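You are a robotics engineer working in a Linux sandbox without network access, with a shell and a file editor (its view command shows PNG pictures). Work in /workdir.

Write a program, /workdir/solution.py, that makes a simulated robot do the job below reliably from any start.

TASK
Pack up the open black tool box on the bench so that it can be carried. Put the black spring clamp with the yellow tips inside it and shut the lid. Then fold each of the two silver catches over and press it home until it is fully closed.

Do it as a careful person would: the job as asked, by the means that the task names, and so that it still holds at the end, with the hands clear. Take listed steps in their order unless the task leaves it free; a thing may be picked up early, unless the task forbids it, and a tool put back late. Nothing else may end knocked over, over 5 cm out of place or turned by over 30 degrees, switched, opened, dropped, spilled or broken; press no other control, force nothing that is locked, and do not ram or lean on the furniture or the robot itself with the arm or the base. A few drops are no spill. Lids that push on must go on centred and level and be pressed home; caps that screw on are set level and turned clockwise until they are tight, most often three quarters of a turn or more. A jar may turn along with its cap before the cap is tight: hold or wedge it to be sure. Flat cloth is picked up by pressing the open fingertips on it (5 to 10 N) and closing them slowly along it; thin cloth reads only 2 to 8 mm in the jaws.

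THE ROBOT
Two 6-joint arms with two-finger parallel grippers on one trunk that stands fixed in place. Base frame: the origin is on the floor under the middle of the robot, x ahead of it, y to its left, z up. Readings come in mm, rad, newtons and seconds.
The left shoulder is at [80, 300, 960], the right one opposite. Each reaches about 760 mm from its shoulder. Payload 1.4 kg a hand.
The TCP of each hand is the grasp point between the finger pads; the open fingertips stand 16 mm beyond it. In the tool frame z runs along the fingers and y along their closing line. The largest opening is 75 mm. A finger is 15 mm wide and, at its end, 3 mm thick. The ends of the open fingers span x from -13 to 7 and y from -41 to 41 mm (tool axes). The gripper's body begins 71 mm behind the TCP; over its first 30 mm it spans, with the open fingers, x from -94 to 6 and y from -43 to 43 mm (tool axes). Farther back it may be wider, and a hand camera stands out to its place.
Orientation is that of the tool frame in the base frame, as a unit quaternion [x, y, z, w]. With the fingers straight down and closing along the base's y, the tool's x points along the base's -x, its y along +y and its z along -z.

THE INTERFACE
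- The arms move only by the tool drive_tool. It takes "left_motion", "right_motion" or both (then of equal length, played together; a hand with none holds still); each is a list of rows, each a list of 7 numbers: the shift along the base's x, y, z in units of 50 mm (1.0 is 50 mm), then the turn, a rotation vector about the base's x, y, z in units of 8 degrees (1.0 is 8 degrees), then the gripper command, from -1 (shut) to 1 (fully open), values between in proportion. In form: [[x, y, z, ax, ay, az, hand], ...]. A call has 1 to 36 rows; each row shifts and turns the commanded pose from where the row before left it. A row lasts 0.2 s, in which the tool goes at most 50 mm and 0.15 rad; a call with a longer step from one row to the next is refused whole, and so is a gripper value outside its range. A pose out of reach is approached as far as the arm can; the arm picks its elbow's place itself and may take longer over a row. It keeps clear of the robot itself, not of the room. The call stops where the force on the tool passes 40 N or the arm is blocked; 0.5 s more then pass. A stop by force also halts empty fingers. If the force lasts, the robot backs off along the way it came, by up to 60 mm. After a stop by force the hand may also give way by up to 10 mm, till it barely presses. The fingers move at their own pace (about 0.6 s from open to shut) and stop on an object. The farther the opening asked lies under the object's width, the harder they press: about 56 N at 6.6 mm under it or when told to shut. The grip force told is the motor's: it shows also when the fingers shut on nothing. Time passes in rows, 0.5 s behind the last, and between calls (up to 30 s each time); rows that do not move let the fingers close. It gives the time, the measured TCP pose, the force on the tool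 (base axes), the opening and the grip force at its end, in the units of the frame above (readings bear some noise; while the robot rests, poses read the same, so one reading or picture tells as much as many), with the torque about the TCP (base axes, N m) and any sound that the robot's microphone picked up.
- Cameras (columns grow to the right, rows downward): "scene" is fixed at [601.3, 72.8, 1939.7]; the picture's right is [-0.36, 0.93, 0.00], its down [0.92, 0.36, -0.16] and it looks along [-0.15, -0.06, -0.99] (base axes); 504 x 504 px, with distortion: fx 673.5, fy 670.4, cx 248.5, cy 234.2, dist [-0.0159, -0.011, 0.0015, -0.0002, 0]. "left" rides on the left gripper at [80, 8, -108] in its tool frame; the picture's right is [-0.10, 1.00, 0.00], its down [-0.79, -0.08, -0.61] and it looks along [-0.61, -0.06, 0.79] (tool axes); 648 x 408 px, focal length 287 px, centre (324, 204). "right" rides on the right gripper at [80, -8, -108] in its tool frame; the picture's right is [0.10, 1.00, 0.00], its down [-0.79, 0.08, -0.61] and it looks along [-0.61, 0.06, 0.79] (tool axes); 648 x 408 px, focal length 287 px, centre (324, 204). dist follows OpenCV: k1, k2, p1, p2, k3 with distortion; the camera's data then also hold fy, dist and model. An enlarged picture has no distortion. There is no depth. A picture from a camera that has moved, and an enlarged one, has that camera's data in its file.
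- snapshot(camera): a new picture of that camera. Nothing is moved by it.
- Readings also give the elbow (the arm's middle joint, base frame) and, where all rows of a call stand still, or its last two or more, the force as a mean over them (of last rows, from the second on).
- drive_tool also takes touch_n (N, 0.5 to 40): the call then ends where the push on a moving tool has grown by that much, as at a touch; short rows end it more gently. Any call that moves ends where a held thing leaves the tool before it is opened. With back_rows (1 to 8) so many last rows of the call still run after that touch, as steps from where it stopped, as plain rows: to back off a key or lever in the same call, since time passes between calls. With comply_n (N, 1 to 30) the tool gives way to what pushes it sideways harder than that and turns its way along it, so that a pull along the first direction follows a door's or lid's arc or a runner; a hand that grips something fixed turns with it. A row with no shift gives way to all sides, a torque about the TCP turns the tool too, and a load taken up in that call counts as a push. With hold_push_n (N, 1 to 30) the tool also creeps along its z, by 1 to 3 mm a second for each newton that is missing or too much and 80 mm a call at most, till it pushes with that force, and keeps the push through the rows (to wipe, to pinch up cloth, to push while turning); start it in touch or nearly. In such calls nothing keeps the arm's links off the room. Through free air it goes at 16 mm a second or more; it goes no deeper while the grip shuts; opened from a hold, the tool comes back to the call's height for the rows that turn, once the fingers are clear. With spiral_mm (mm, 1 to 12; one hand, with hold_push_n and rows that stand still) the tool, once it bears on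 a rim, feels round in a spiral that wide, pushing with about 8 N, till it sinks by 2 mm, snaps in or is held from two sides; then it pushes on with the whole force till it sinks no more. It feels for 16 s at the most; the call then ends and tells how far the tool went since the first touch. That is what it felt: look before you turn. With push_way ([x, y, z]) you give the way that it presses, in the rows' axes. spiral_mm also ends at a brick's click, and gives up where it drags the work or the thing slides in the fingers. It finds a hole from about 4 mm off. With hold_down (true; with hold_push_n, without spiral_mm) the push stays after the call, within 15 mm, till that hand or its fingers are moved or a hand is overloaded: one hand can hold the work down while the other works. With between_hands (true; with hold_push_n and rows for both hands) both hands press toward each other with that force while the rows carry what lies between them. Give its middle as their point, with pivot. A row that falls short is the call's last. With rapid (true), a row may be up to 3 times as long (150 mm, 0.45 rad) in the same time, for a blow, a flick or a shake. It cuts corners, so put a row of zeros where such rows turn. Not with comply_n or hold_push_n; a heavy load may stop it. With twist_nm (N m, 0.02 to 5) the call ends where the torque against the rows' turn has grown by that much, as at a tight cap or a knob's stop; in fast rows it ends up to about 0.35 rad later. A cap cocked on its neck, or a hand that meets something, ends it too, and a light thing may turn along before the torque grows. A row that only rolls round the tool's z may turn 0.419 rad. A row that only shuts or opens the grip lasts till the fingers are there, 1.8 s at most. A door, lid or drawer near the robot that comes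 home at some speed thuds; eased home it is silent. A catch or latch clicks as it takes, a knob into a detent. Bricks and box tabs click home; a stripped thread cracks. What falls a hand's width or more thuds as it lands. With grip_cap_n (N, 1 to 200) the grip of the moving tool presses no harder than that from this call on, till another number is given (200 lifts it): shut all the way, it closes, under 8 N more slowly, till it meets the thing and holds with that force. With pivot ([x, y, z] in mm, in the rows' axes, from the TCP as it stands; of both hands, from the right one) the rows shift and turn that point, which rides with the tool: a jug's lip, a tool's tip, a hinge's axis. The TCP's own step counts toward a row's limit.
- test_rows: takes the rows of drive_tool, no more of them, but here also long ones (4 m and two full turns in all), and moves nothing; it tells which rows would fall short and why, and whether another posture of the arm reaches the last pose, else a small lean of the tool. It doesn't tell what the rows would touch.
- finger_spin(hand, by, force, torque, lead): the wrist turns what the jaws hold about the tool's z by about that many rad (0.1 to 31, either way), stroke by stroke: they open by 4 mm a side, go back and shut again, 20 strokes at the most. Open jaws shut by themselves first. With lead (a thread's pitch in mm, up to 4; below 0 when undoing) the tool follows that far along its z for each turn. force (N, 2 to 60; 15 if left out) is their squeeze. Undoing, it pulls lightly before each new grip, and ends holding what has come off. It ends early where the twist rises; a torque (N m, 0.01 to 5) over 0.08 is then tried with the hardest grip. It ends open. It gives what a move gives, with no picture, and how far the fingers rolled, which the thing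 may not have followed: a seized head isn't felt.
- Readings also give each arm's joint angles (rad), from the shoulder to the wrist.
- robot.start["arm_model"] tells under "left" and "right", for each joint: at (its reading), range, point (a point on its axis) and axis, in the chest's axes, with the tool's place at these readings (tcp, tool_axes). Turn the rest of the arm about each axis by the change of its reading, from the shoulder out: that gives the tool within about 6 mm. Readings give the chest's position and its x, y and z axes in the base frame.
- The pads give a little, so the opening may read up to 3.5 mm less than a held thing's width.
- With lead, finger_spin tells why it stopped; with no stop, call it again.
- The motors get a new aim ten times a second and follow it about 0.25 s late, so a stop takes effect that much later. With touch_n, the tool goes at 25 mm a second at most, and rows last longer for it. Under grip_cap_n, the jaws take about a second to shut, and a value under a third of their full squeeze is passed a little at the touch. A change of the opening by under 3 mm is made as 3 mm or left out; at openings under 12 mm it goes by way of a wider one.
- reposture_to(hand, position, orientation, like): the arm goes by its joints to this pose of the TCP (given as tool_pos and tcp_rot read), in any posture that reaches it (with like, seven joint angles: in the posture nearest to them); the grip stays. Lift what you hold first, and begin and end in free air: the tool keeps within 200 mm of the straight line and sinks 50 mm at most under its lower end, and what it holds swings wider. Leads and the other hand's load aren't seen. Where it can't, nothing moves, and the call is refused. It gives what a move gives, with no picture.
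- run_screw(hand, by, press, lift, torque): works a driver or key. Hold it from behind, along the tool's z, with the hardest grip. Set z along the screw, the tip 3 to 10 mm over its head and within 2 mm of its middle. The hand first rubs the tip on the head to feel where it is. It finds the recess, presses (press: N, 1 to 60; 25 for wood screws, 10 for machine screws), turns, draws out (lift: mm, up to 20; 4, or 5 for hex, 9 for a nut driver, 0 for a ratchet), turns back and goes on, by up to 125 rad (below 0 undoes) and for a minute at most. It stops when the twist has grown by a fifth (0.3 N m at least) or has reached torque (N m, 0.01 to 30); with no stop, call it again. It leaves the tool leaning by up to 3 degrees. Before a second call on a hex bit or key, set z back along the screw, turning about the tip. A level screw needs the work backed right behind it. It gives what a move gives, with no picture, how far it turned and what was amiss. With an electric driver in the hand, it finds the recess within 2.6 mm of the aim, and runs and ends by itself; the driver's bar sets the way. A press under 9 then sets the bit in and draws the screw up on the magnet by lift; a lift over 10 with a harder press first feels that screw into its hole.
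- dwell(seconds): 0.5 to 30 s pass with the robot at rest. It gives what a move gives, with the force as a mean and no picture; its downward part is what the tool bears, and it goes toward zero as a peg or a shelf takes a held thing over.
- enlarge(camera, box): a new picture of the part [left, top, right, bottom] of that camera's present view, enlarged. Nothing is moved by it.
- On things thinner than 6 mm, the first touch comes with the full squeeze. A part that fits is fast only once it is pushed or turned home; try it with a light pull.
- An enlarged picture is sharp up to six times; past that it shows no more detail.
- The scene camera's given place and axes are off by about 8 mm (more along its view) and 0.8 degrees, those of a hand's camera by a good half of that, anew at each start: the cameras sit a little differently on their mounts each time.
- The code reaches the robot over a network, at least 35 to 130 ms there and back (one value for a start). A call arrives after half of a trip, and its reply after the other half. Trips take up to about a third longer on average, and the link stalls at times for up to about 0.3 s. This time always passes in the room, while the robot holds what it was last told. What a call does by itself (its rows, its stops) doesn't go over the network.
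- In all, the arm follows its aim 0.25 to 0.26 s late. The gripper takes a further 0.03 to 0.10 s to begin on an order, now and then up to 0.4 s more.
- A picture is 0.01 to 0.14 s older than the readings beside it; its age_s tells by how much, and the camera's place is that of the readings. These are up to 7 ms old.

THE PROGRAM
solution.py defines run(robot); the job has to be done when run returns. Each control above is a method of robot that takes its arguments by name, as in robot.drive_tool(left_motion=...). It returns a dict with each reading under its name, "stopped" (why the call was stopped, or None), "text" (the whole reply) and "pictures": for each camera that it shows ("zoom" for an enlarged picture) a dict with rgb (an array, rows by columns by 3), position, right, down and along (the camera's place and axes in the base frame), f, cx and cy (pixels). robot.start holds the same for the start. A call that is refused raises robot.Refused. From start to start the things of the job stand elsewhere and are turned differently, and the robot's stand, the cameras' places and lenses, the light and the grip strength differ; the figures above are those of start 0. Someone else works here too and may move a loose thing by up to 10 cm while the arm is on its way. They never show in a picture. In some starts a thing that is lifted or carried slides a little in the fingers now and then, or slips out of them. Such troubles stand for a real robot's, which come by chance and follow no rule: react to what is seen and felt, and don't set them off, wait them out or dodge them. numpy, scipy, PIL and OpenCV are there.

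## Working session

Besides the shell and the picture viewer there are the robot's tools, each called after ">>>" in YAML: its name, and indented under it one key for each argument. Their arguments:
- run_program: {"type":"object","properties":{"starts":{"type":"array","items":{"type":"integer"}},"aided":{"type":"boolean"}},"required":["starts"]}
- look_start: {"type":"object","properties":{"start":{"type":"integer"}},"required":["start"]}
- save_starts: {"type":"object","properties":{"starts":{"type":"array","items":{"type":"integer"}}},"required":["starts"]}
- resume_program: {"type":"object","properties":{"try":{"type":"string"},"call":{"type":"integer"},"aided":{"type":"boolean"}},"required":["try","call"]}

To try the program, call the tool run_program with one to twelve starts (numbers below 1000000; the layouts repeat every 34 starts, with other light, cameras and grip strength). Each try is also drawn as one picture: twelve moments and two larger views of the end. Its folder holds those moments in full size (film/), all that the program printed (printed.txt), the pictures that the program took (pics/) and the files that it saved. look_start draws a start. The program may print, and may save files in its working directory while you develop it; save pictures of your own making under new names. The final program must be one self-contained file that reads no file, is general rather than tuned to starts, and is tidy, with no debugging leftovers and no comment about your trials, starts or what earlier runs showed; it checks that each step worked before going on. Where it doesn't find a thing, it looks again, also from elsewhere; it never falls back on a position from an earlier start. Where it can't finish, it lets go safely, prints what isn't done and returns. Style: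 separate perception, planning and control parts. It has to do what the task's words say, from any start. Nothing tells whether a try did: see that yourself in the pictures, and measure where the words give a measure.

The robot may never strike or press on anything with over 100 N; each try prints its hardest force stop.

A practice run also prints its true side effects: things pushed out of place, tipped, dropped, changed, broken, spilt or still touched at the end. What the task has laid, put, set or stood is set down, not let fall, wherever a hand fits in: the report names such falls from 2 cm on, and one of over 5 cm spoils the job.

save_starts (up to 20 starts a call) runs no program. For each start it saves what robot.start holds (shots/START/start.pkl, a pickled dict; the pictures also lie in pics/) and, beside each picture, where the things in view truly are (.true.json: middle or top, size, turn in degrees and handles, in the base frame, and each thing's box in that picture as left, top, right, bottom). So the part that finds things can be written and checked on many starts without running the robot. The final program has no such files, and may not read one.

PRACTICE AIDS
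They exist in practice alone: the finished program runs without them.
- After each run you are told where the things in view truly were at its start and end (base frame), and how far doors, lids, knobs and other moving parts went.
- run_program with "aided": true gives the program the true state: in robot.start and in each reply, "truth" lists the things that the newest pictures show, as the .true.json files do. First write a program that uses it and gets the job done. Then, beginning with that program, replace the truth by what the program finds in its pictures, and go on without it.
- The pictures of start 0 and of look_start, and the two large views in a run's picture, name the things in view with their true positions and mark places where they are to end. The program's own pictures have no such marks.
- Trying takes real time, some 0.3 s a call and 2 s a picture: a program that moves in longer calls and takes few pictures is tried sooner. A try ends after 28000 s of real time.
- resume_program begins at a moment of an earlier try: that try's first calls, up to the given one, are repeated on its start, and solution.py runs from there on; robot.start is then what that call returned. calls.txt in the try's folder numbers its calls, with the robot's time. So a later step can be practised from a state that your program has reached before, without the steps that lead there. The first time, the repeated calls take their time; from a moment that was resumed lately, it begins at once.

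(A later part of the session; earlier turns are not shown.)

```bash
cd /workdir; ls; ls src dev; wc -l src/*.py dev/*.py
```

```text
build.sh
dev
pics
runs
shots
solution.py
src
start0
tab.py
dev:
base.py
cal.py
cal2.py
col.py
dv.py
e1.py
e2.py
e3.py
e4.py
e5.py
fake.py
lib.py
mont.py
old_control.py
rect.py
t.py

src:
p0_geometry.py
p1_shapes.py
p2_vision.py
p3_finding.py
p4_planning.py
p5_moves.py
   96 src/p0_geometry.py
   50 src/p1_shapes.py
  244 src/p2_vision.py
   95 src/p3_finding.py
  247 src/p4_planning.py
  176 src/p5_moves.py
   96 dev/base.py
   53 dev/cal.py
   49 dev/cal2.py
   33 dev/col.py
   43 dev/dv.py
   32 dev/e1.py
   22 dev/e2.py
   17 dev/e3.py
   37 dev/e4.py
   43 dev/e5.py
   23 dev/fake.py
  129 dev/lib.py
   12 dev/mont.py
   98 dev/old_control.py
   22 dev/rect.py
   11 dev/t.py
 1628 total
```

```bash
cd /workdir; cat src/p0_geometry.py src/p1_shapes.py
```

```text
"""Packs the tool box: clamp in, lid shut, both catches folded over and pressed home.

Lengths are in mm. The box frame has its origin on the bench under the middle of the box,
x along the box, y toward the catches and z up. The clamp frame has its origin on the bench
under the clamp's rivet and x toward the jaws.
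"""
import cv2
import numpy as np
from scipy.spatial.transform import Rotation

# =============================================================================== geometry

X, Y, Z = np.eye(3)


def unit(v):
    v = np.asarray(v, float)
    return v / np.maximum(np.linalg.norm(v, axis=-1, keepdims=True), 1e-12)


def dot(a, b):
    return (a * b).sum(-1)


def turn(vector):
    """The rotation matrix of a rotation vector (rad)."""
    return Rotation.from_rotvec(vector).as_matrix()


def turn_vector(matrix):
    return Rotation.from_matrix(matrix).as_rotvec()


def grid(*axes):
    """All combinations of the given values, one in each row."""
    return np.stack([a.ravel() for a in np.meshgrid(*axes, indexing="ij")], -1).astype(float)


def resample(corners, spacing):
    """Evenly spaced points along a polyline, and its direction at each."""
    corners = np.asarray(corners, float)
    ends = np.r_[0, np.cumsum(np.linalg.norm(np.diff(corners[:, :3], axis=0), axis=1))]
    count = max(1, round(ends[-1] / spacing))
    at = (np.arange(count) + 0.5) * ends[-1] / count
    points = np.stack([np.interp(at, ends, column) for column in corners.T], -1)
    return points, unit(np.diff(corners[:, :3], axis=0))[np.searchsorted(ends, at) - 1]


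class Pose:
    """A position and an orientation, or an array of them."""

    def __init__(self, position=(0, 0, 0), axes=np.eye(3)):
        self.p = np.asarray(position, float)
        self.R = np.asarray(axes, float)

    @staticmethod
    def flat(x, y, z, yaw):
        return Pose((x, y, z), turn(yaw * Z))

    @property
    def yaw(self):
        return np.arctan2(self.R[..., 1, 0], self.R[..., 0, 0])

    def at(self, point):
        """One local point, in outer coordinates."""
        return self.p + (self.R @ np.asarray(point, float)[..., None])[..., 0]

    def place(self, points):
        """A list of local points, in outer coordinates."""
        return self.p[..., None, :] + np.asarray(points, float) @ np.swapaxes(self.R, -1, -2)

    def local(self, points):
        """Outer points, in local coordinates."""
        return (points - self.p) @ self.R

    def __matmul__(self, inner):
        return Pose(self.at(inner.p), self.R @ inner.R)

    def __getitem__(self, index):
        return Pose(self.p[index], np.broadcast_to(self.R, self.p.shape + (3,))[index])

    def inverse(self):
        back = np.swapaxes(self.R, -1, -2)
        return Pose(-(back @ self.p[..., None])[..., 0], back)

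    def shifted(self, shift):
        return Pose(self.p + shift, self.R)

    def nudged(self, change):
        """Shifted by change[:3] and turned on the spot by change[3:], both in outer axes."""
        return Pose(self.p + change[..., :3], turn(change[..., 3:]) @ self.R)

    def change_to(self, other):
        return np.r_[other.p - self.p, turn_vector(other.R @ self.R.T)]


# ================================================================================= shapes

BENCH_HEIGHT = 860.0
BOX_HALF_LENGTH, BOX_HALF_WIDTH, BOX_HEIGHT, BOX_FLOOR = 196.0, 100.5, 121.5, 6.0
BOX_TAPER, BOX_WALL = 5.7, 4.0
LID_HINGE, LID_OPEN = (0.0, -106.0, 124.0), 105.0
LID_HALF_LENGTH, LID_DEPTH, LID_HEIGHT = 199.0, 207.0, 54.0
LID_HANDLE = (-85.0, 90.0, 50.0), (85.0, 120.0, 82.0)
CATCH_PLACES, CATCH_HINGE, CATCH_OPEN = (-112.0, 112.0), (107.0, 91.0), 100.0
CATCH_HALF_WIDTH, CATCH_LENGTH, CATCH_FACE = 16.6, 62.0, 7.0
FULL_OPENING = 75.0
FINGERTIP = np.array([0.0, 0.0, 16.0])

# A finger's sections: tool z, lowest tool x and thickness. Its other edge runs straight along FINGER_EDGE.
FINGER = np.array([(16, -5, 2.1), (8, -12.2, 3.6), (0, -18.7, 5.1), (-11, -25.5, 7), (-28, -36.6, 14.1),
                   (-42, -60, 20), (-52, -96, 21), (-66, -96, 21)])
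FINGER_EDGE = 6.4

# Middle lines of one half of the clamp: x, y, z and radius.
CLAMP_ARM = np.array([(-62, 34, 12, 6), (-40, 28.5, 12, 7), (-15, 22, 12, 7), (5, 20, 12, 6.5), (33, 19.5, 12, 6.5),
                      (47, 15.5, 12, 6.5)])
CLAMP_SLEEVE = np.array([(-83, 40.3, 12, 7), (-38, 36.1, 12, 7)])
CLAMP_JAWS = np.array([(49, 0, 12, 8.5), (68, 0, 12, 8.5)])
CLAMP_LEVEL = 12.0
MIRROR = np.array([1, -1, 1, 1])


def lid_pose(box, angle):
    """The lid's frame: origin on the hinge, y toward its front edge, z out of its top."""
    return box @ Pose(LID_HINGE, turn(np.radians(angle) * X))


def catch_pose(box, place, angle):
    """A catch's frame: origin on its hinge, z along the plate, y out of the face that is pressed."""
    return box @ Pose((place, *CATCH_HINGE), turn(-np.radians(angle) * X))


def finger_points(opening):
    """Points on the outer faces of both fingers, in the tool frame."""
    return np.array([(x, side * (opening / 2 + thickness), z)
                     for side in (-1, 1) for z, low, thickness in FINGER
                     for x in np.linspace(low, FINGER_EDGE, int((FINGER_EDGE - low) / 18) + 2)])


def clamp_balls():
    """The clamp as balls (x, y, z, radius) in its own frame."""
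    lines = (CLAMP_ARM, CLAMP_ARM * MIRROR, CLAMP_SLEEVE, CLAMP_SLEEVE * MIRROR, CLAMP_JAWS)
    return np.vstack([resample(line, 9)[0] for line in lines] + [(0, y, CLAMP_LEVEL, 10) for y in (-6, 6)])
```

```bash
cd /workdir; cat src/p2_vision.py
```

```text
# ============================================================================= perception

SHADE, YELLOW = 0, 1


class View:
    """A picture with its camera. Its two maps are low on dark things and low on yellow things."""

    def __init__(self, picture, pose=None):
        axes = np.column_stack([picture["right"], picture["down"], picture["along"]])
        self.pose = pose or Pose(picture["position"], Rotation.from_matrix(axes).as_matrix())
        self.focus = np.array([picture["f"], picture.get("fy", picture["f"])])
        self.centre = np.array([picture["cx"], picture["cy"]]) - 0.5
        self.distortion = picture.get("dist")
        rgb = cv2.GaussianBlur(np.asarray(picture["rgb"], np.float32), (0, 0), 0.8)
        red, green, blue = cv2.split(rgb)
        yellow = (np.minimum(red, green) - blue - 0.7 * np.abs(red - green)) / (np.maximum(red, green) + 60)
        self.maps = np.dstack([1.4 * np.log(rgb.mean(2) + 50), -4 * yellow])
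        self.usable = np.ones(red.shape, np.uint8)

    def project(self, points, pose=None):
        """Pixel places of points; those behind the camera land far outside the picture."""
        seen = (pose or self.pose).local(points)
        flat = seen[..., :2] / np.maximum(seen[..., 2:], 1.0)
        if self.distortion is not None:
            k1, k2, p1, p2, k3 = self.distortion
            x, y = np.moveaxis(np.clip(flat, -1, 1), -1, 0)
            r = x * x + y * y
            bend = k1 * r + k2 * r ** 2 + k3 * r ** 3
            flat = flat + np.stack([x * bend + 2 * p1 * x * y + p2 * (r + 2 * x * x),
                                    y * bend + 2 * p2 * x * y + p1 * (r + 2 * y * y)], -1)
        return np.clip(self.centre + self.focus * flat, -2e4, 2e4)

    def hide(self, points):
        """Leaves the part of the picture that these points enclose out of all fits."""
        ahead = points[self.pose.local(points)[:, 2] > 10]
        if len(ahead) > 2:
            outline = cv2.convexHull(self.project(ahead).astype(np.int32))
            cv2.fillConvexPoly(self.usable, outline, 0)
            cv2.polylines(self.usable, [outline], True, 0, 14)

    def shows(self, pixels):
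        height, width = self.usable.shape
        u, v = np.moveaxis(np.round(pixels).astype(int), -1, 0)
        inside = (u > 2) & (v > 2) & (u < width - 3) & (v < height - 3)
        return inside & (self.usable[v.clip(0, height - 1), u.clip(0, width - 1)] > 0)


def sample(image, pixels):
    """Values of an image at a two-dimensional array of pixel places."""
    return cv2.remap(image, pixels.astype(np.float32), None, cv2.INTER_LINEAR, borderMode=cv2.BORDER_REPLICATE)


class Edges:
    """Points on edges of a thing. Toward `outward` the edge's map rises; if not `signed`, it may also fall."""

    def __init__(self, points, tangents, outward, channel=SHADE, signed=True):
        self.points, self.tangents = points, tangents
        self.outward = np.broadcast_to(outward, points.shape)
        self.channel = np.broadcast_to(channel, len(points))
        self.signed = np.broadcast_to(signed, len(points))

    def columns(self):
        return self.points, self.tangents, self.outward, self.channel, self.signed

    def __getitem__(self, index):
        return Edges(*(column[index] for column in self.columns()))

    @staticmethod
    def join(parts):
        return Edges(*map(np.concatenate, zip(*(part.columns() for part in parts))))

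    def placed(self, pose):
        return Edges(pose.place(self.points), self.tangents @ pose.R.T, self.outward @ pose.R.T,
                     self.channel, self.signed)

    def normals(self, view, camera):
        """Unit vectors across the edges in the picture, pointing outward."""
        pixels = view.project(self.points, camera)
        across = unit(view.project(self.points + self.tangents, camera) - pixels)[:, ::-1] * [1, -1]
        side = dot(across, view.project(self.points + self.outward, camera) - pixels)
        return across * np.where(side < 0, -1, 1)[:, None]


class Fit:
    """How a model lies on a picture: its parameters, their covariance and the share of its edges found."""

    def __init__(self, x, covariance, support, count):
        self.x, self.covariance, self.support, self.count = x, covariance, support, count


def edge_offsets(view, edges, pixels, normals, reach):
    """For each edge point, how far across it the best matching edge lies, and how strong that is (0 to 1)."""
    steps = np.arange(-reach - 2, reach + 3.0)
    places = pixels[:, None] + steps[:, None] * normals[:, None]
    profiles = sample(view.maps, places)[np.arange(len(pixels)), :, edges.channel]
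    slope = (profiles[:, 2:] - profiles[:, :-2]) / 2
    slope = np.where(edges.signed[:, None], slope, np.abs(slope))
    before, here, after = slope[:, :-2], slope[:, 1:-1], slope[:, 2:]
    strength = np.clip(here / 0.12, 0, None) * (here >= before) * (here > after) * view.shows(places[:, 2:-2])
    best = np.argmax(np.sqrt(strength) * np.exp(-(steps[2:-2] / (reach + 1)) ** 2), axis=1)
    pick = np.arange(len(pixels)), best
    between = 0.5 * (before - after)[pick] / np.minimum((before - 2 * here + after)[pick], -1e-6)
    return steps[2:-2][best] + between.clip(-1, 1), np.minimum(strength[pick], 1)


def refine(view, edges_for, camera_for, spread, x, reaches):
    """Moves the parameters x until the model's edges lie on the picture's; `spread` is their prior."""
    fit = Fit(x, np.diag(spread ** 2), 0.0, 0)
    for reach in reaches:
        camera = camera_for(x)
        edges = edges_for(camera)
        edges = edges[view.shows(view.project(edges.points, camera))]
        if len(edges.points) < 12:
            return Fit(x, np.diag(spread ** 2), 0.0, 0)
        pixels, normals = view.project(edges.points, camera), edges.normals(view, camera)
        offsets, strength = edge_offsets(view, edges, pixels, normals, reach)
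        slopes = np.stack([dot(view.project(edges.points, camera_for(x + step)) - pixels, normals)
                           for step in np.diag(spread / 100)], -1) * 100
        step = np.zeros(len(x))
        for width in (reach, reach / 2, reach / 4):
            weights = 0.25 * strength / (1 + ((offsets - slopes @ step) / max(width, 0.8)) ** 2) ** 2
            information = slopes.T @ (slopes * weights[:, None]) + np.eye(len(x))
            step = np.linalg.solve(information, slopes.T @ (weights * offsets) - x / spread)
        x = x + step * spread
        support = np.mean(np.minimum(2 * strength, 1) * np.exp(-((offsets - slopes @ step) / 2) ** 2))
        fit = Fit(x, np.linalg.inv(information) * np.outer(spread, spread), support, len(offsets))
    return fit


def fit_model(view, edges_for, camera_for, spread, guesses=None, tries=5):
    """Lays a model on a picture. camera_for(x) gives the camera in the model's frame for parameters x."""
    spread = np.asarray(spread, float)
    if guesses is None:
        guesses = np.random.default_rng(0).normal(size=(3000, len(spread))) * spread
    camera = camera_for(0 * spread)
    edges = edges_for(camera)
    edges = edges[edges.signed & view.shows(view.project(edges.points, camera))]
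    starts = [0 * spread]
    if len(edges.points) >= 12:
        edges = edges[::max(1, len(edges.points) // 120)]
        blurred = cv2.GaussianBlur(view.maps, (0, 0), 4.0)
        across = 5 * edges.normals(view, camera)
        cameras = camera_for(guesses)
        pixels = view.project(edges.points, Pose(cameras.p[:, None], cameras.R))
        rise = sample(blurred, pixels + across) - sample(blurred, pixels - across)
        rise = rise[:, np.arange(len(across)), edges.channel] * view.shows(pixels)
        starts += list(guesses[np.argsort(-np.tanh(rise / 0.5).mean(1))[:tries]])
    fits = [refine(view, edges_for, camera_for, spread, x, (12, 8, 5, 3, 3)) for x in starts]
    return max(fits, key=lambda fit: fit.support * fit.count - np.sum((fit.x / spread) ** 2))


def finger_edges(opening):
    """The outline of both fingers as the hand camera sees it, in the tool frame."""
    parts = []
    for side in (-1, 1):
        inner = side * opening / 2
        back = [(FINGER_EDGE, inner + side * thickness, z) for z, _, thickness in FINGER[:6]]
        slant = [(FINGER_EDGE, inner, FINGERTIP[2])] + [(low, inner, z) for z, low, _ in FINGER[:5]]
        tip = [slant[0], back[0]]
        for line, outward, spacing in ((tip, Z, 0.7), (slant, -side * Y, 2.5), (back, side * Y, 2.0)):
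            parts.append(Edges(*resample(line, spacing), outward))
    return Edges.join(parts)


def rounded_ring(half_x, low_y, high_y, radius, z):
    """Points round a level rectangle with round corners."""
    corners = ((half_x - radius, high_y - radius), (radius - half_x, high_y - radius),
               (radius - half_x, low_y + radius), (half_x - radius, low_y + radius))
    ring = [(x + radius * np.cos(a), y + radius * np.sin(a), z)
            for quarter, (x, y) in enumerate(corners) for a in np.pi / 2 * (quarter + np.linspace(0, 1, 4))]
    return np.vstack([ring, resample(ring + ring[:1], 25)[0]])


def plate_edges(x, half_width, y, low, high, sides=(0, 1, 2, 3), signed=True):
    """The rim of a bright upright plate that faces along y; its sides count from the lower one."""
    corners = np.array([(x - half_width, y, low), (x + half_width, y, low), (x + half_width, y, high),
                        (x - half_width, y, high), (x - half_width, y, low)])
    lines = (resample(corners[side:side + 2], 4) for side in sides)
    return Edges.join([Edges(points, tangents, np.cross(tangents, Y), SHADE, signed) for points, tangents in lines])


def rounded_block(centre, half_sizes, radius, yaw=0.0):
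    """Points on the round corners of a level block."""
    ways = unit(grid([0, 1, 2], [0, 1, 2], [0, 1, 2])[1:])
    corners = grid([-1, 1], [-1, 1], [-1, 1])[:, None] * (np.subtract(half_sizes, radius) + radius * ways)
    return Pose.flat(*centre, yaw).place(corners.reshape(-1, 3))


def outline_edges(view, solids, camera, spacing, channel):
    """The common outline of convex solids, each given by points on it."""
    outlines = []
    for solid in solids:
        solid = solid[camera.local(solid)[:, 2] > 15]
        if len(solid) > 2:
            pixels = view.project(solid, camera).astype(np.float32)
            order = cv2.convexHull(pixels, returnPoints=False)[:, 0]
            outlines.append((solid[np.r_[order, order[0]]], pixels[order]))
    parts = []
    for corners, own in outlines:
        points, tangents = resample(corners, spacing)
        outward = unit(np.cross(tangents, points - camera.p))
        outward *= np.sign(dot(outward, points - corners.mean(0)))[:, None]
        free = [all(polygon is own or cv2.pointPolygonTest(polygon, tuple(pixel), False) < 0 for _, polygon in outlines)
                for pixel in view.project(points + 8 * outward, camera)]
        parts.append(Edges(points, tangents, outward, channel)[np.array(free)])
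    return parts


def box_solids(lid):
    """Points on the box's body and on its lid, in the box frame."""
    body = [rounded_ring(BOX_HALF_LENGTH - inset, inset - BOX_HALF_WIDTH, BOX_HALF_WIDTH - inset, 5, z)
            for inset, z in ((BOX_TAPER, 0), (0, BOX_HEIGHT))]
    cover = [rounded_ring(LID_HALF_LENGTH - inset, 2 + inset, LID_DEPTH - inset, 11, z)
             for inset, z in ((0, 3), (3.2, LID_HEIGHT - 5.4), (8.6, LID_HEIGHT))]
    return np.vstack(body), lid_pose(Pose(), lid).place(np.vstack(cover))


def box_edges(view, lid, catches):
    """A function that gives the edges which the box shows to a camera, in the box frame."""
    solids, cover = box_solids(lid), lid_pose(Pose(), lid)

    def edges_for(camera):
        parts = outline_edges(view, solids, camera, 8, SHADE)
        for place, angle in zip(CATCH_PLACES, catches):
            if cover.local(camera.p)[1] > LID_DEPTH + 30 and angle > 45:
                parts.append(plate_edges(place, 19.7, LID_DEPTH + 4.3, -12.5, 22.4).placed(cover))
            if camera.p[1] > BOX_HALF_WIDTH + 80 and angle > 45:
                parts.append(plate_edges(place, 23, CATCH_HINGE[0], 96, 125, (1, 2, 3)))
            if camera.p[1] > BOX_HALF_WIDTH:
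                plate = plate_edges(0, CATCH_HALF_WIDTH, CATCH_FACE, 6, CATCH_LENGTH - 4, (1, 3), signed=False)
                parts.append(plate.placed(catch_pose(Pose(), place, angle)))
        return Edges.join(parts)

    return edges_for


def clamp_edges(view):
    """A function that gives the outlines of the clamp's yellow parts and of its rivet, in the clamp frame."""
    sleeve = rounded_block((-60.7, 38.2, 12), (24.9, 7.2, 7), 7, np.radians(-5.3))
    solids = sleeve, sleeve * [1, -1, 1], rounded_block((58.1, 0, 14), (10.4, 8.3, 9.3), 4)
    spokes = np.array([(np.cos(a), np.sin(a), 0) for a in np.radians(np.arange(0, 360, 30))])
    rivet = Edges(6.6 * spokes + 21 * Z, np.cross(Z, spokes), -spokes)
    return lambda camera: Edges.join([rivet, *outline_edges(view, solids, camera, 3, YELLOW)])
```

```bash
cd /workdir; cat src/p3_finding.py
```

```text
class Sighting:
    """Where a thing was seen, how the camera is truly turned against its reading, and how well that fits."""

    def __init__(self, pose, twist, fit):
        self.pose, self.twist, self.support, self.count = pose, twist, fit.support, fit.count
        self.doubt = np.sqrt(np.trace(fit.covariance[:3, :3]))


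def locate(view, pivot, edges_for, guess, spread, guesses=None):
    """Fits a level thing near a guess. The spread is of its x, y, z and yaw and of the camera's turn about a pivot."""

    def thing(x):
        return Pose(guess.p + x[..., :3], turn(x[..., 3:4] * Z) @ guess.R)

    def camera_for(x):
        twist = turn(x[..., 4:])
        return thing(x).inverse() @ Pose(pivot + twist @ (view.pose.p - pivot), twist @ view.pose.R)

    fit = fit_model(view, edges_for, camera_for, spread, guesses)
    return Sighting(thing(fit.x), turn(fit.x[4:]), fit)


def fit_mount(view, hand, opening):
    """The camera's true place on the hand, from where it sees the fingers, and how well that fits."""
    mount, edges = hand.inverse() @ view.pose, finger_edges(opening)
    fit = fit_model(view, lambda camera: edges, mount.nudged, (4, 4, 4, 0.007, 0.007, 0.007))
    return mount.nudged(fit.x), fit.support


def hide_hand(view, hand, opening):
    for side in (-1, 1):
        view.hide(hand.place([(x, side * (opening / 2 + y), z) for z, low, thickness in FINGER
                              for x in (low, FINGER_EDGE) for y in (0, thickness)]))
    view.hide(hand.place(grid([-96, FINGER_EDGE], [-55, 55], [-64, -100])))


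def hide_box(view, box, lid, catches):
    for solid in box_solids(lid):
        view.hide(box.place(solid))
    for place, angle in zip(CATCH_PLACES, catches):
        plate = grid([-CATCH_HALF_WIDTH, CATCH_HALF_WIDTH], [CATCH_FACE], [0, CATCH_LENGTH])
        view.hide(catch_pose(box, place, angle).place(plate))


def search_box(view, lid, catches):
    """Looks for the box all over the part of the bench that the arms reach, in the scene camera's view."""
    middle = Pose((560, 0, BENCH_HEIGHT))
    guesses = grid(np.arange(-180, 181, 12), np.arange(-240, 241, 12), [0], np.radians(np.arange(-36, 37, 4)), [0], [0], [0])
    look = box_edges(view, lid, catches)
    rough = locate(view, middle.p, look, middle, (150, 150, 5, 0.5, 0.002, 0.002, 0.002), guesses)
    return locate(view, rough.pose.p, look, rough.pose, (10, 10, 10, 0.03, 0.01, 0.01, 0.001))


def plan_view(view, centre, half_size, cell):
    """A picture's maps and usable part as seen from straight above on a level square; rows run along y."""
    steps = np.arange(-half_size, half_size + cell / 2, cell)
    points = centre + np.stack([*np.meshgrid(steps, steps), np.zeros((len(steps), len(steps)))], -1)
    pixels = view.project(points)
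    return points, sample(view.maps, pixels), view.shows(pixels)


def clamp_guesses(view, centre, half_size, channels, count=4, cell=3.0):
    """The poses around a point at which the picture looks most like the clamp."""
    points, maps, usable = plan_view(view, centre + CLAMP_LEVEL * Z, half_size + 90, cell)
    narrow = cv2.morphologyEx(maps, cv2.MORPH_BLACKHAT, cv2.getStructuringElement(cv2.MORPH_ELLIPSE, (11, 11)))
    narrow = cv2.GaussianBlur(np.clip(narrow / [1.0, 0.7], 0, 1) * usable[..., None], (0, 0), 1.0)
    lines = {SHADE: (CLAMP_ARM[1:], CLAMP_ARM[1:] * MIRROR), YELLOW: (CLAMP_SLEEVE, CLAMP_SLEEVE * MIRROR, CLAMP_JAWS)}
    yaws, reach = np.radians(np.arange(0, 360, 6)), int(100 / cell)
    scores = np.zeros((len(yaws),) + usable.shape)
    for channel in channels:
        for line in lines[channel]:
            spots = resample(line, 4)[0][:, :3]
            for score, yaw in zip(scores, yaws):
                columns, rows, _ = np.round(spots @ turn(yaw * Z).T / cell).astype(int).T + reach
                kernel = np.zeros((2 * reach + 1,) * 2)
                np.add.at(kernel, (rows, columns), 1 / len(spots))
                score += cv2.filter2D(narrow[..., channel], -1, kernel, borderType=cv2.BORDER_CONSTANT)
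    guesses = []
    for _ in range(count):
        index, row, column = np.unravel_index(np.argmax(scores), scores.shape)
        guesses.append(Pose.flat(*points[row, column, :2], centre[2], yaws[index]))
        alike = np.cos(yaws - yaws[index]) > 0.85
        scores[alike, max(row - 8, 0):row + 9, max(column - 8, 0):column + 9] = 0
    return guesses


def search_clamp(view, pivot, centre, half_size, twist, in_box=False):
    """Looks for the clamp around a point of the bench or, by its yellow parts alone, of the box's floor."""
    channels = (YELLOW,) if in_box else (SHADE, YELLOW)
    edges_for = clamp_edges(view)
    sightings = [locate(view, guess.p if pivot is None else pivot, edges_for, guess, (8, 8, 6, 0.08, twist, twist, 0.001))
                 for guess in clamp_guesses(view, centre, half_size, channels)]
    return max(sightings, key=lambda sighting: sighting.support * sighting.count)
```

```bash
cd /workdir; cat src/p4_planning.py
```

```text
# =============================================================================== planning

JOINTS = [0, 1, 3, 4, 5, 6]
JOINT_MARGIN = np.radians(3)
TRAVEL_CLEARANCE = 30.0
CLUTTER_HEIGHT = 105.0


class Unfinished(Exception):
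    """A step could not be done."""


class Kinematics:
    """One arm: a turning base, three parallel hinges, a sideways hinge and a roll."""

    def __init__(self, start, side):
        model = start["arm_model"][side]
        chest = Pose(start["chest position"], Rotation.from_matrix(np.transpose(start["chest axes"])).as_matrix())
        base, shoulder, elbow, hinge, swivel, roll = chest.place(model["point"])[JOINTS]
        axes = unit(model["axis"])[JOINTS] @ chest.R.T
        tool = chest @ Pose(model["tcp"], Rotation.from_matrix(np.transpose(model["tool_axes"])).as_matrix())
        wrist = swivel + axes[4] * dot(roll - swivel, axes[4])
        self.base = np.r_[base[:2], shoulder[2]]
        self.lengths = np.linalg.norm(np.diff([self.base, shoulder, elbow, hinge, wrist], axis=0), axis=1)
        self.wrist = tool.local(wrist)
        angles = self.solve(tool)
        signs = np.sign(dot(self.jacobian(angles)[3:].T, axes))
        travel = (np.array(model["range"]) - np.array(model["at"])[:, None])[JOINTS]
        self.low, self.high = np.sort(angles[:, None] + signs[:, None] * travel).T

    @staticmethod
    def plane(swing):
        """The level direction in which the arm points, and the normal of its plane."""
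        out = np.cos(swing)[..., None] * X + np.sin(swing)[..., None] * Y
        return out, np.cross(Z, out)

    def solve(self, pose):
        """The joint angles of a pose; out of reach, the elbow is straight."""
        offset, upper, fore, last = self.lengths
        wrist = pose.at(self.wrist) - self.base
        swing = np.arctan2(wrist[..., 1], wrist[..., 0])
        out, normal = self.plane(swing)
        x, z = pose.R[..., 0], pose.R[..., 2]
        link = unit(z - dot(z, normal)[..., None] * normal)
        ahead, up = dot(wrist - last * link, out) - offset, (wrist - last * link)[..., 2]
        elbow = np.arccos(np.clip((ahead ** 2 + up ** 2 - upper ** 2 - fore ** 2) / (2 * upper * fore), -1, 1))
        shoulder = np.arctan2(ahead, up) - np.arctan2(fore * np.sin(elbow), upper + fore * np.cos(elbow))
        pitch = (np.arctan2(dot(link, out), link[..., 2]) - shoulder - elbow + np.pi) % (2 * np.pi) - np.pi
        level = np.cross(normal, link)
        roll = np.arctan2(dot(np.cross(x, level), z), dot(x, level))
        return np.stack([swing, shoulder, elbow, pitch, -np.arcsin(dot(z, normal).clip(-1, 1)), roll], -1)

    def links(self, angles):
        """The places of shoulder, elbow, last hinge and wrist."""
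        out, _ = self.plane(angles[..., 0])
        slopes = np.cumsum(angles[..., 1:4], -1)[..., None]
        ways = np.concatenate([out[..., None, :], np.sin(slopes) * out[..., None, :] + np.cos(slopes) * Z], -2)
        return self.base + np.cumsum(self.lengths[:, None] * ways, -2)

    def forward(self, angles):
        _, normal = self.plane(angles[..., 0])
        places = self.links(angles)
        link = unit(places[..., 3, :] - places[..., 2, :])
        swivel, roll = angles[..., 4:5], angles[..., 5:6]
        z, level = np.cos(swivel) * link - np.sin(swivel) * normal, np.cross(normal, link)
        x = np.cos(roll) * level - np.sin(roll) * np.cross(z, level)
        axes = np.stack([x, np.cross(z, x), z], -1)
        return Pose(places[..., 3, :] - axes @ self.wrist, axes)

    def jacobian(self, angles, point=(0, 0, 0)):
        """How a point of the tool shifts (mm) and how the tool turns (rad) with each joint."""
        poses = self.forward(angles + 1e-5 * np.eye(7, 6)) @ Pose(point)
        return np.column_stack([poses[6].change_to(poses[joint]) for joint in range(6)]) / 1e-5

    def margin(self, angles):
        """How far the joints are from their limits and the elbow from being straight (rad)."""
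        return np.minimum(np.minimum(angles - self.low, self.high - angles).min(-1), (angles[..., 2] - 0.15) / 2)


def hand_balls(opening):
    """The hand as balls (x, y, z, radius) in the tool frame: fingers, body, motor, wrist and camera."""
    fingers = np.pad(finger_points(opening), ((0, 0), (0, 1)))
    body = grid(np.linspace(-90, 1, 5), np.linspace(-39, 39, 4), [-73, -92], [7])
    rest = [(-44, 0, -110, 31), (-44, 0, -135, 31), (-44, 0, -170, 44), (88, 8, -120, 21)]
    return np.vstack([fingers, body, rest, grid([0, 20, 40, 60], [6], [-122], [9])])


ROUGH_HAND = np.array([(-10, 0, -20, 50), (-44, 0, -85, 70), (-44, 0, -170, 44), (88, 8, -120, 21)], float)
NO_BALLS = np.zeros((0, 4))


def place_balls(pose, balls):
    centres = pose.place(balls[:, :3])
    return np.concatenate([centres, np.broadcast_to(balls[:, 3:], centres.shape[:-1] + (1,))], -1)


def ball_gap(balls, others):
    """The least gap between two sets of balls."""
    apart = np.linalg.norm(balls[..., :, None, :3] - others[..., None, :, :3], axis=-1)
    return (apart - balls[..., :, None, 3] - others[..., None, :, 3]).min((-1, -2))


def block_distance(points, low, high):
    """Signed distance from an upright block."""
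    low, high = np.array(low), np.array(high)
    excess = np.abs(points - (low + high) / 2) - (high - low) / 2
    return np.linalg.norm(np.maximum(excess, 0), axis=-1) + np.minimum(excess.max(-1), 0)


class Arm:
    """What is known of one arm. `angles` are its readings and `aim` is the posture that it has been told to take.

    The hand truly lies off its readings by `shift` and by `wrist_error` in its last joints.
    """

    def __init__(self, start, side):
        self.side, self.kinematics = side, Kinematics(start, side)
        self.shift, self.wrist_error = np.zeros(3), np.zeros(6)
        self.read(start)
        self.aim, self.grip, self.load = self.angles, FULL_OPENING, NO_BALLS
        self.mount, self.mount_support = self.pose.inverse() @ View(start["pictures"][side]).pose, 0.0

    def read(self, reply):
        axes = Rotation.from_quat(reply[f"{self.side}_tcp_rot"]).as_matrix()
        self.angles = self.kinematics.solve(Pose(reply[f"{self.side}_tool_pos"], axes))
        self.opening = reply[f"{self.side}_grip_width"]

    @property
    def pose(self):
        return self.pose_at(self.angles)

    def pose_at(self, angles):
        return Pose(self.kinematics.forward(angles).p + self.shift, self.kinematics.forward(angles + self.wrist_error).R)

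    def angles_for(self, pose):
        axes = self.kinematics.forward(self.kinematics.solve(pose) - self.wrist_error).R
        return self.kinematics.solve(Pose(pose.p - self.shift, axes))

    def correct(self, pose):
        """Takes this as the hand's true pose at its present readings."""
        change = self.kinematics.forward(self.angles).change_to(pose)
        axes = self.kinematics.jacobian(self.angles)[3:, 3:]
        self.shift = change[:3]
        self.wrist_error[3:] = np.linalg.solve(axes.T @ axes + 0.01 * np.eye(3), axes.T @ change[3:])

    def balls(self, angles, hand):
        """The arm's links and the given balls of its hand, in these postures."""
        at = np.array([0.5, 0.75, 1, 1.2, 1.4, 1.6, 1.8, 2, 2.5])
        centres = np.clip(1 - np.abs(at[:, None] - np.arange(4)), 0, 1) @ self.kinematics.links(angles) + self.shift
        links = np.concatenate([centres, np.full(centres.shape[:-1] + (1,), 44.0)], -1)
        return np.concatenate([place_balls(self.pose_at(angles), hand), links], -2)


class Room:
    """What stands in an arm's way: the bench, the box, the clamp, the things behind the box and the robot."""

    def __init__(self, arms, box):
        self.arms, self.box, self.clamp = arms, box, None
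        self.lid, self.catches = LID_OPEN, [CATCH_OPEN, CATCH_OPEN]

    def distance(self, points, without=()):
        """How far points are from the nearest part of the room; parts may be left out by name."""
        local = self.box.local(points)
        size = np.array([BOX_HALF_LENGTH, BOX_HALF_WIDTH, BOX_HEIGHT])
        inner = size[:2] - BOX_WALL - BOX_TAPER / 2
        cover = lid_pose(Pose(), self.lid).local(local)
        parts = {
            "bench": local[..., 2],
            "box": np.maximum(block_distance(local, size * [-1, -1, 0], size),
                              -block_distance(local, (*-inner, -1e3), (*inner, 1e3))),
            "lid": np.minimum(block_distance(cover, (-LID_HALF_LENGTH, 2, 0), (LID_HALF_LENGTH, LID_DEPTH, LID_HEIGHT)),
                              block_distance(cover, *LID_HANDLE)),
            "clutter": np.minimum(block_distance(local, (-600, -900, 0), (600, -size[1] - 60, CLUTTER_HEIGHT)),
                                  block_distance(local, (size[0] + 20, -900, 0), (600, 0, CLUTTER_HEIGHT))),
            "trunk": block_distance(points, (-150, -400, 0), (130, 400, 930)),
        }
        for index, (place, angle) in enumerate(zip(CATCH_PLACES, self.catches)):
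            plate = catch_pose(Pose(), place, angle).local(local)
            parts[f"catch {index}"] = block_distance(plate, (-CATCH_HALF_WIDTH - 2, 0, -8),
                                                     (CATCH_HALF_WIDTH + 2, CATCH_FACE + 6, CATCH_LENGTH + 4))
        if self.clamp is not None:
            parts["clamp"] = block_distance(self.clamp.local(points), (-86, -47, 0), (69, 47, 24))
        return np.min([distance for name, distance in parts.items() if name not in without], axis=0)

    def gap(self, balls, without=()):
        return (self.distance(balls[..., :3], without) - balls[..., 3]).min(-1)

    def clearance(self, arm, angles, hand=None, without=()):
        """How clear of the room and of the other arm these postures are, by default with the hand as it is."""
        if hand is None:
            hand = np.vstack([hand_balls(max(arm.opening, arm.grip)), arm.load])
        other = self.arms[arm is self.arms[0]]
        apart = ball_gap(arm.balls(angles, ROUGH_HAND), other.balls(other.angles, ROUGH_HAND))
        return np.minimum(self.gap(arm.balls(angles, hand), without), apart - 10)


def tool_axes(tilts, headings, rolls):
    """Tool orientations: leaning from straight down by a tilt toward a heading, then rolled (degrees)."""
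    tilt, heading, roll = grid(tilts, headings, rolls).T
    return Rotation.from_euler("ZYZ", np.c_[heading, 180 - tilt, roll], degrees=True).as_matrix()


def any_tool_axes(step):
    """Orientations all over the lower half, and a little above it, about `step` degrees apart."""
    return np.concatenate([
        tool_axes([tilt], np.linspace(0, 360, max(1, round(360 * np.sin(np.radians(tilt)) / step)), endpoint=False),
                  np.arange(0, 360, step)) for tilt in np.arange(0, 101, step)])


def between(start, end, step=0.04):
    """Joint angles at short steps from one posture to another, without the first."""
    count = int(np.abs(end - start).max() / step) + 1
    return start + (end - start) * (np.arange(1, count + 1) / count)[:, None]


def plan_route(room, arm, goal):
    """Postures through which the arm gets to a goal posture in the clear."""
    start, kinematics = arm.angles, arm.kinematics
    ends = np.array([start, goal])
    tips, near = kinematics.forward(ends).p, room.clearance(arm, ends) - 2

    def is_free(first, last):
        angles = between(first, last)
        away = np.linalg.norm(kinematics.forward(angles).p[:, None] - tips, axis=-1)
        needed = np.minimum(TRAVEL_CLEARANCE, (near + 0.2 * np.maximum(away - 20, 0)).min(1))
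        return all((room.clearance(arm, angles[part::4]) > needed[part::4]).all() for part in range(min(4, len(angles))))

    if is_free(start, goal):
        return [goal]
    random = np.random.default_rng(0)
    stops = start + random.random((1500, 1)) * (goal - start)
    stops += random.normal(size=stops.shape) * random.uniform(0.05, 0.6, (len(stops), 1))
    stops = stops[kinematics.margin(stops) > JOINT_MARGIN]
    stops = stops[room.clearance(arm, stops) > TRAVEL_CLEARANCE]
    detour = (np.linalg.norm(stops[:, None] - ends, axis=-1)
              + np.linalg.norm(kinematics.forward(stops).p[:, None] - tips, axis=-1) / 200).sum(1)
    after_start, before_goal = [], []
    for stop in stops[np.argsort(detour)]:
        reached, leads_on = is_free(start, stop), is_free(stop, goal)
        if reached and leads_on:
            return [stop, goal]
        if reached or leads_on:
            for other in (before_goal if reached else after_start)[:12]:
                if is_free(stop, other):
                    return [stop, other, goal] if reached else [other, stop, goal]
            (after_start if reached else before_goal).append(stop)
    raise Unfinished(f"no free way for the {arm.side} arm")
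```

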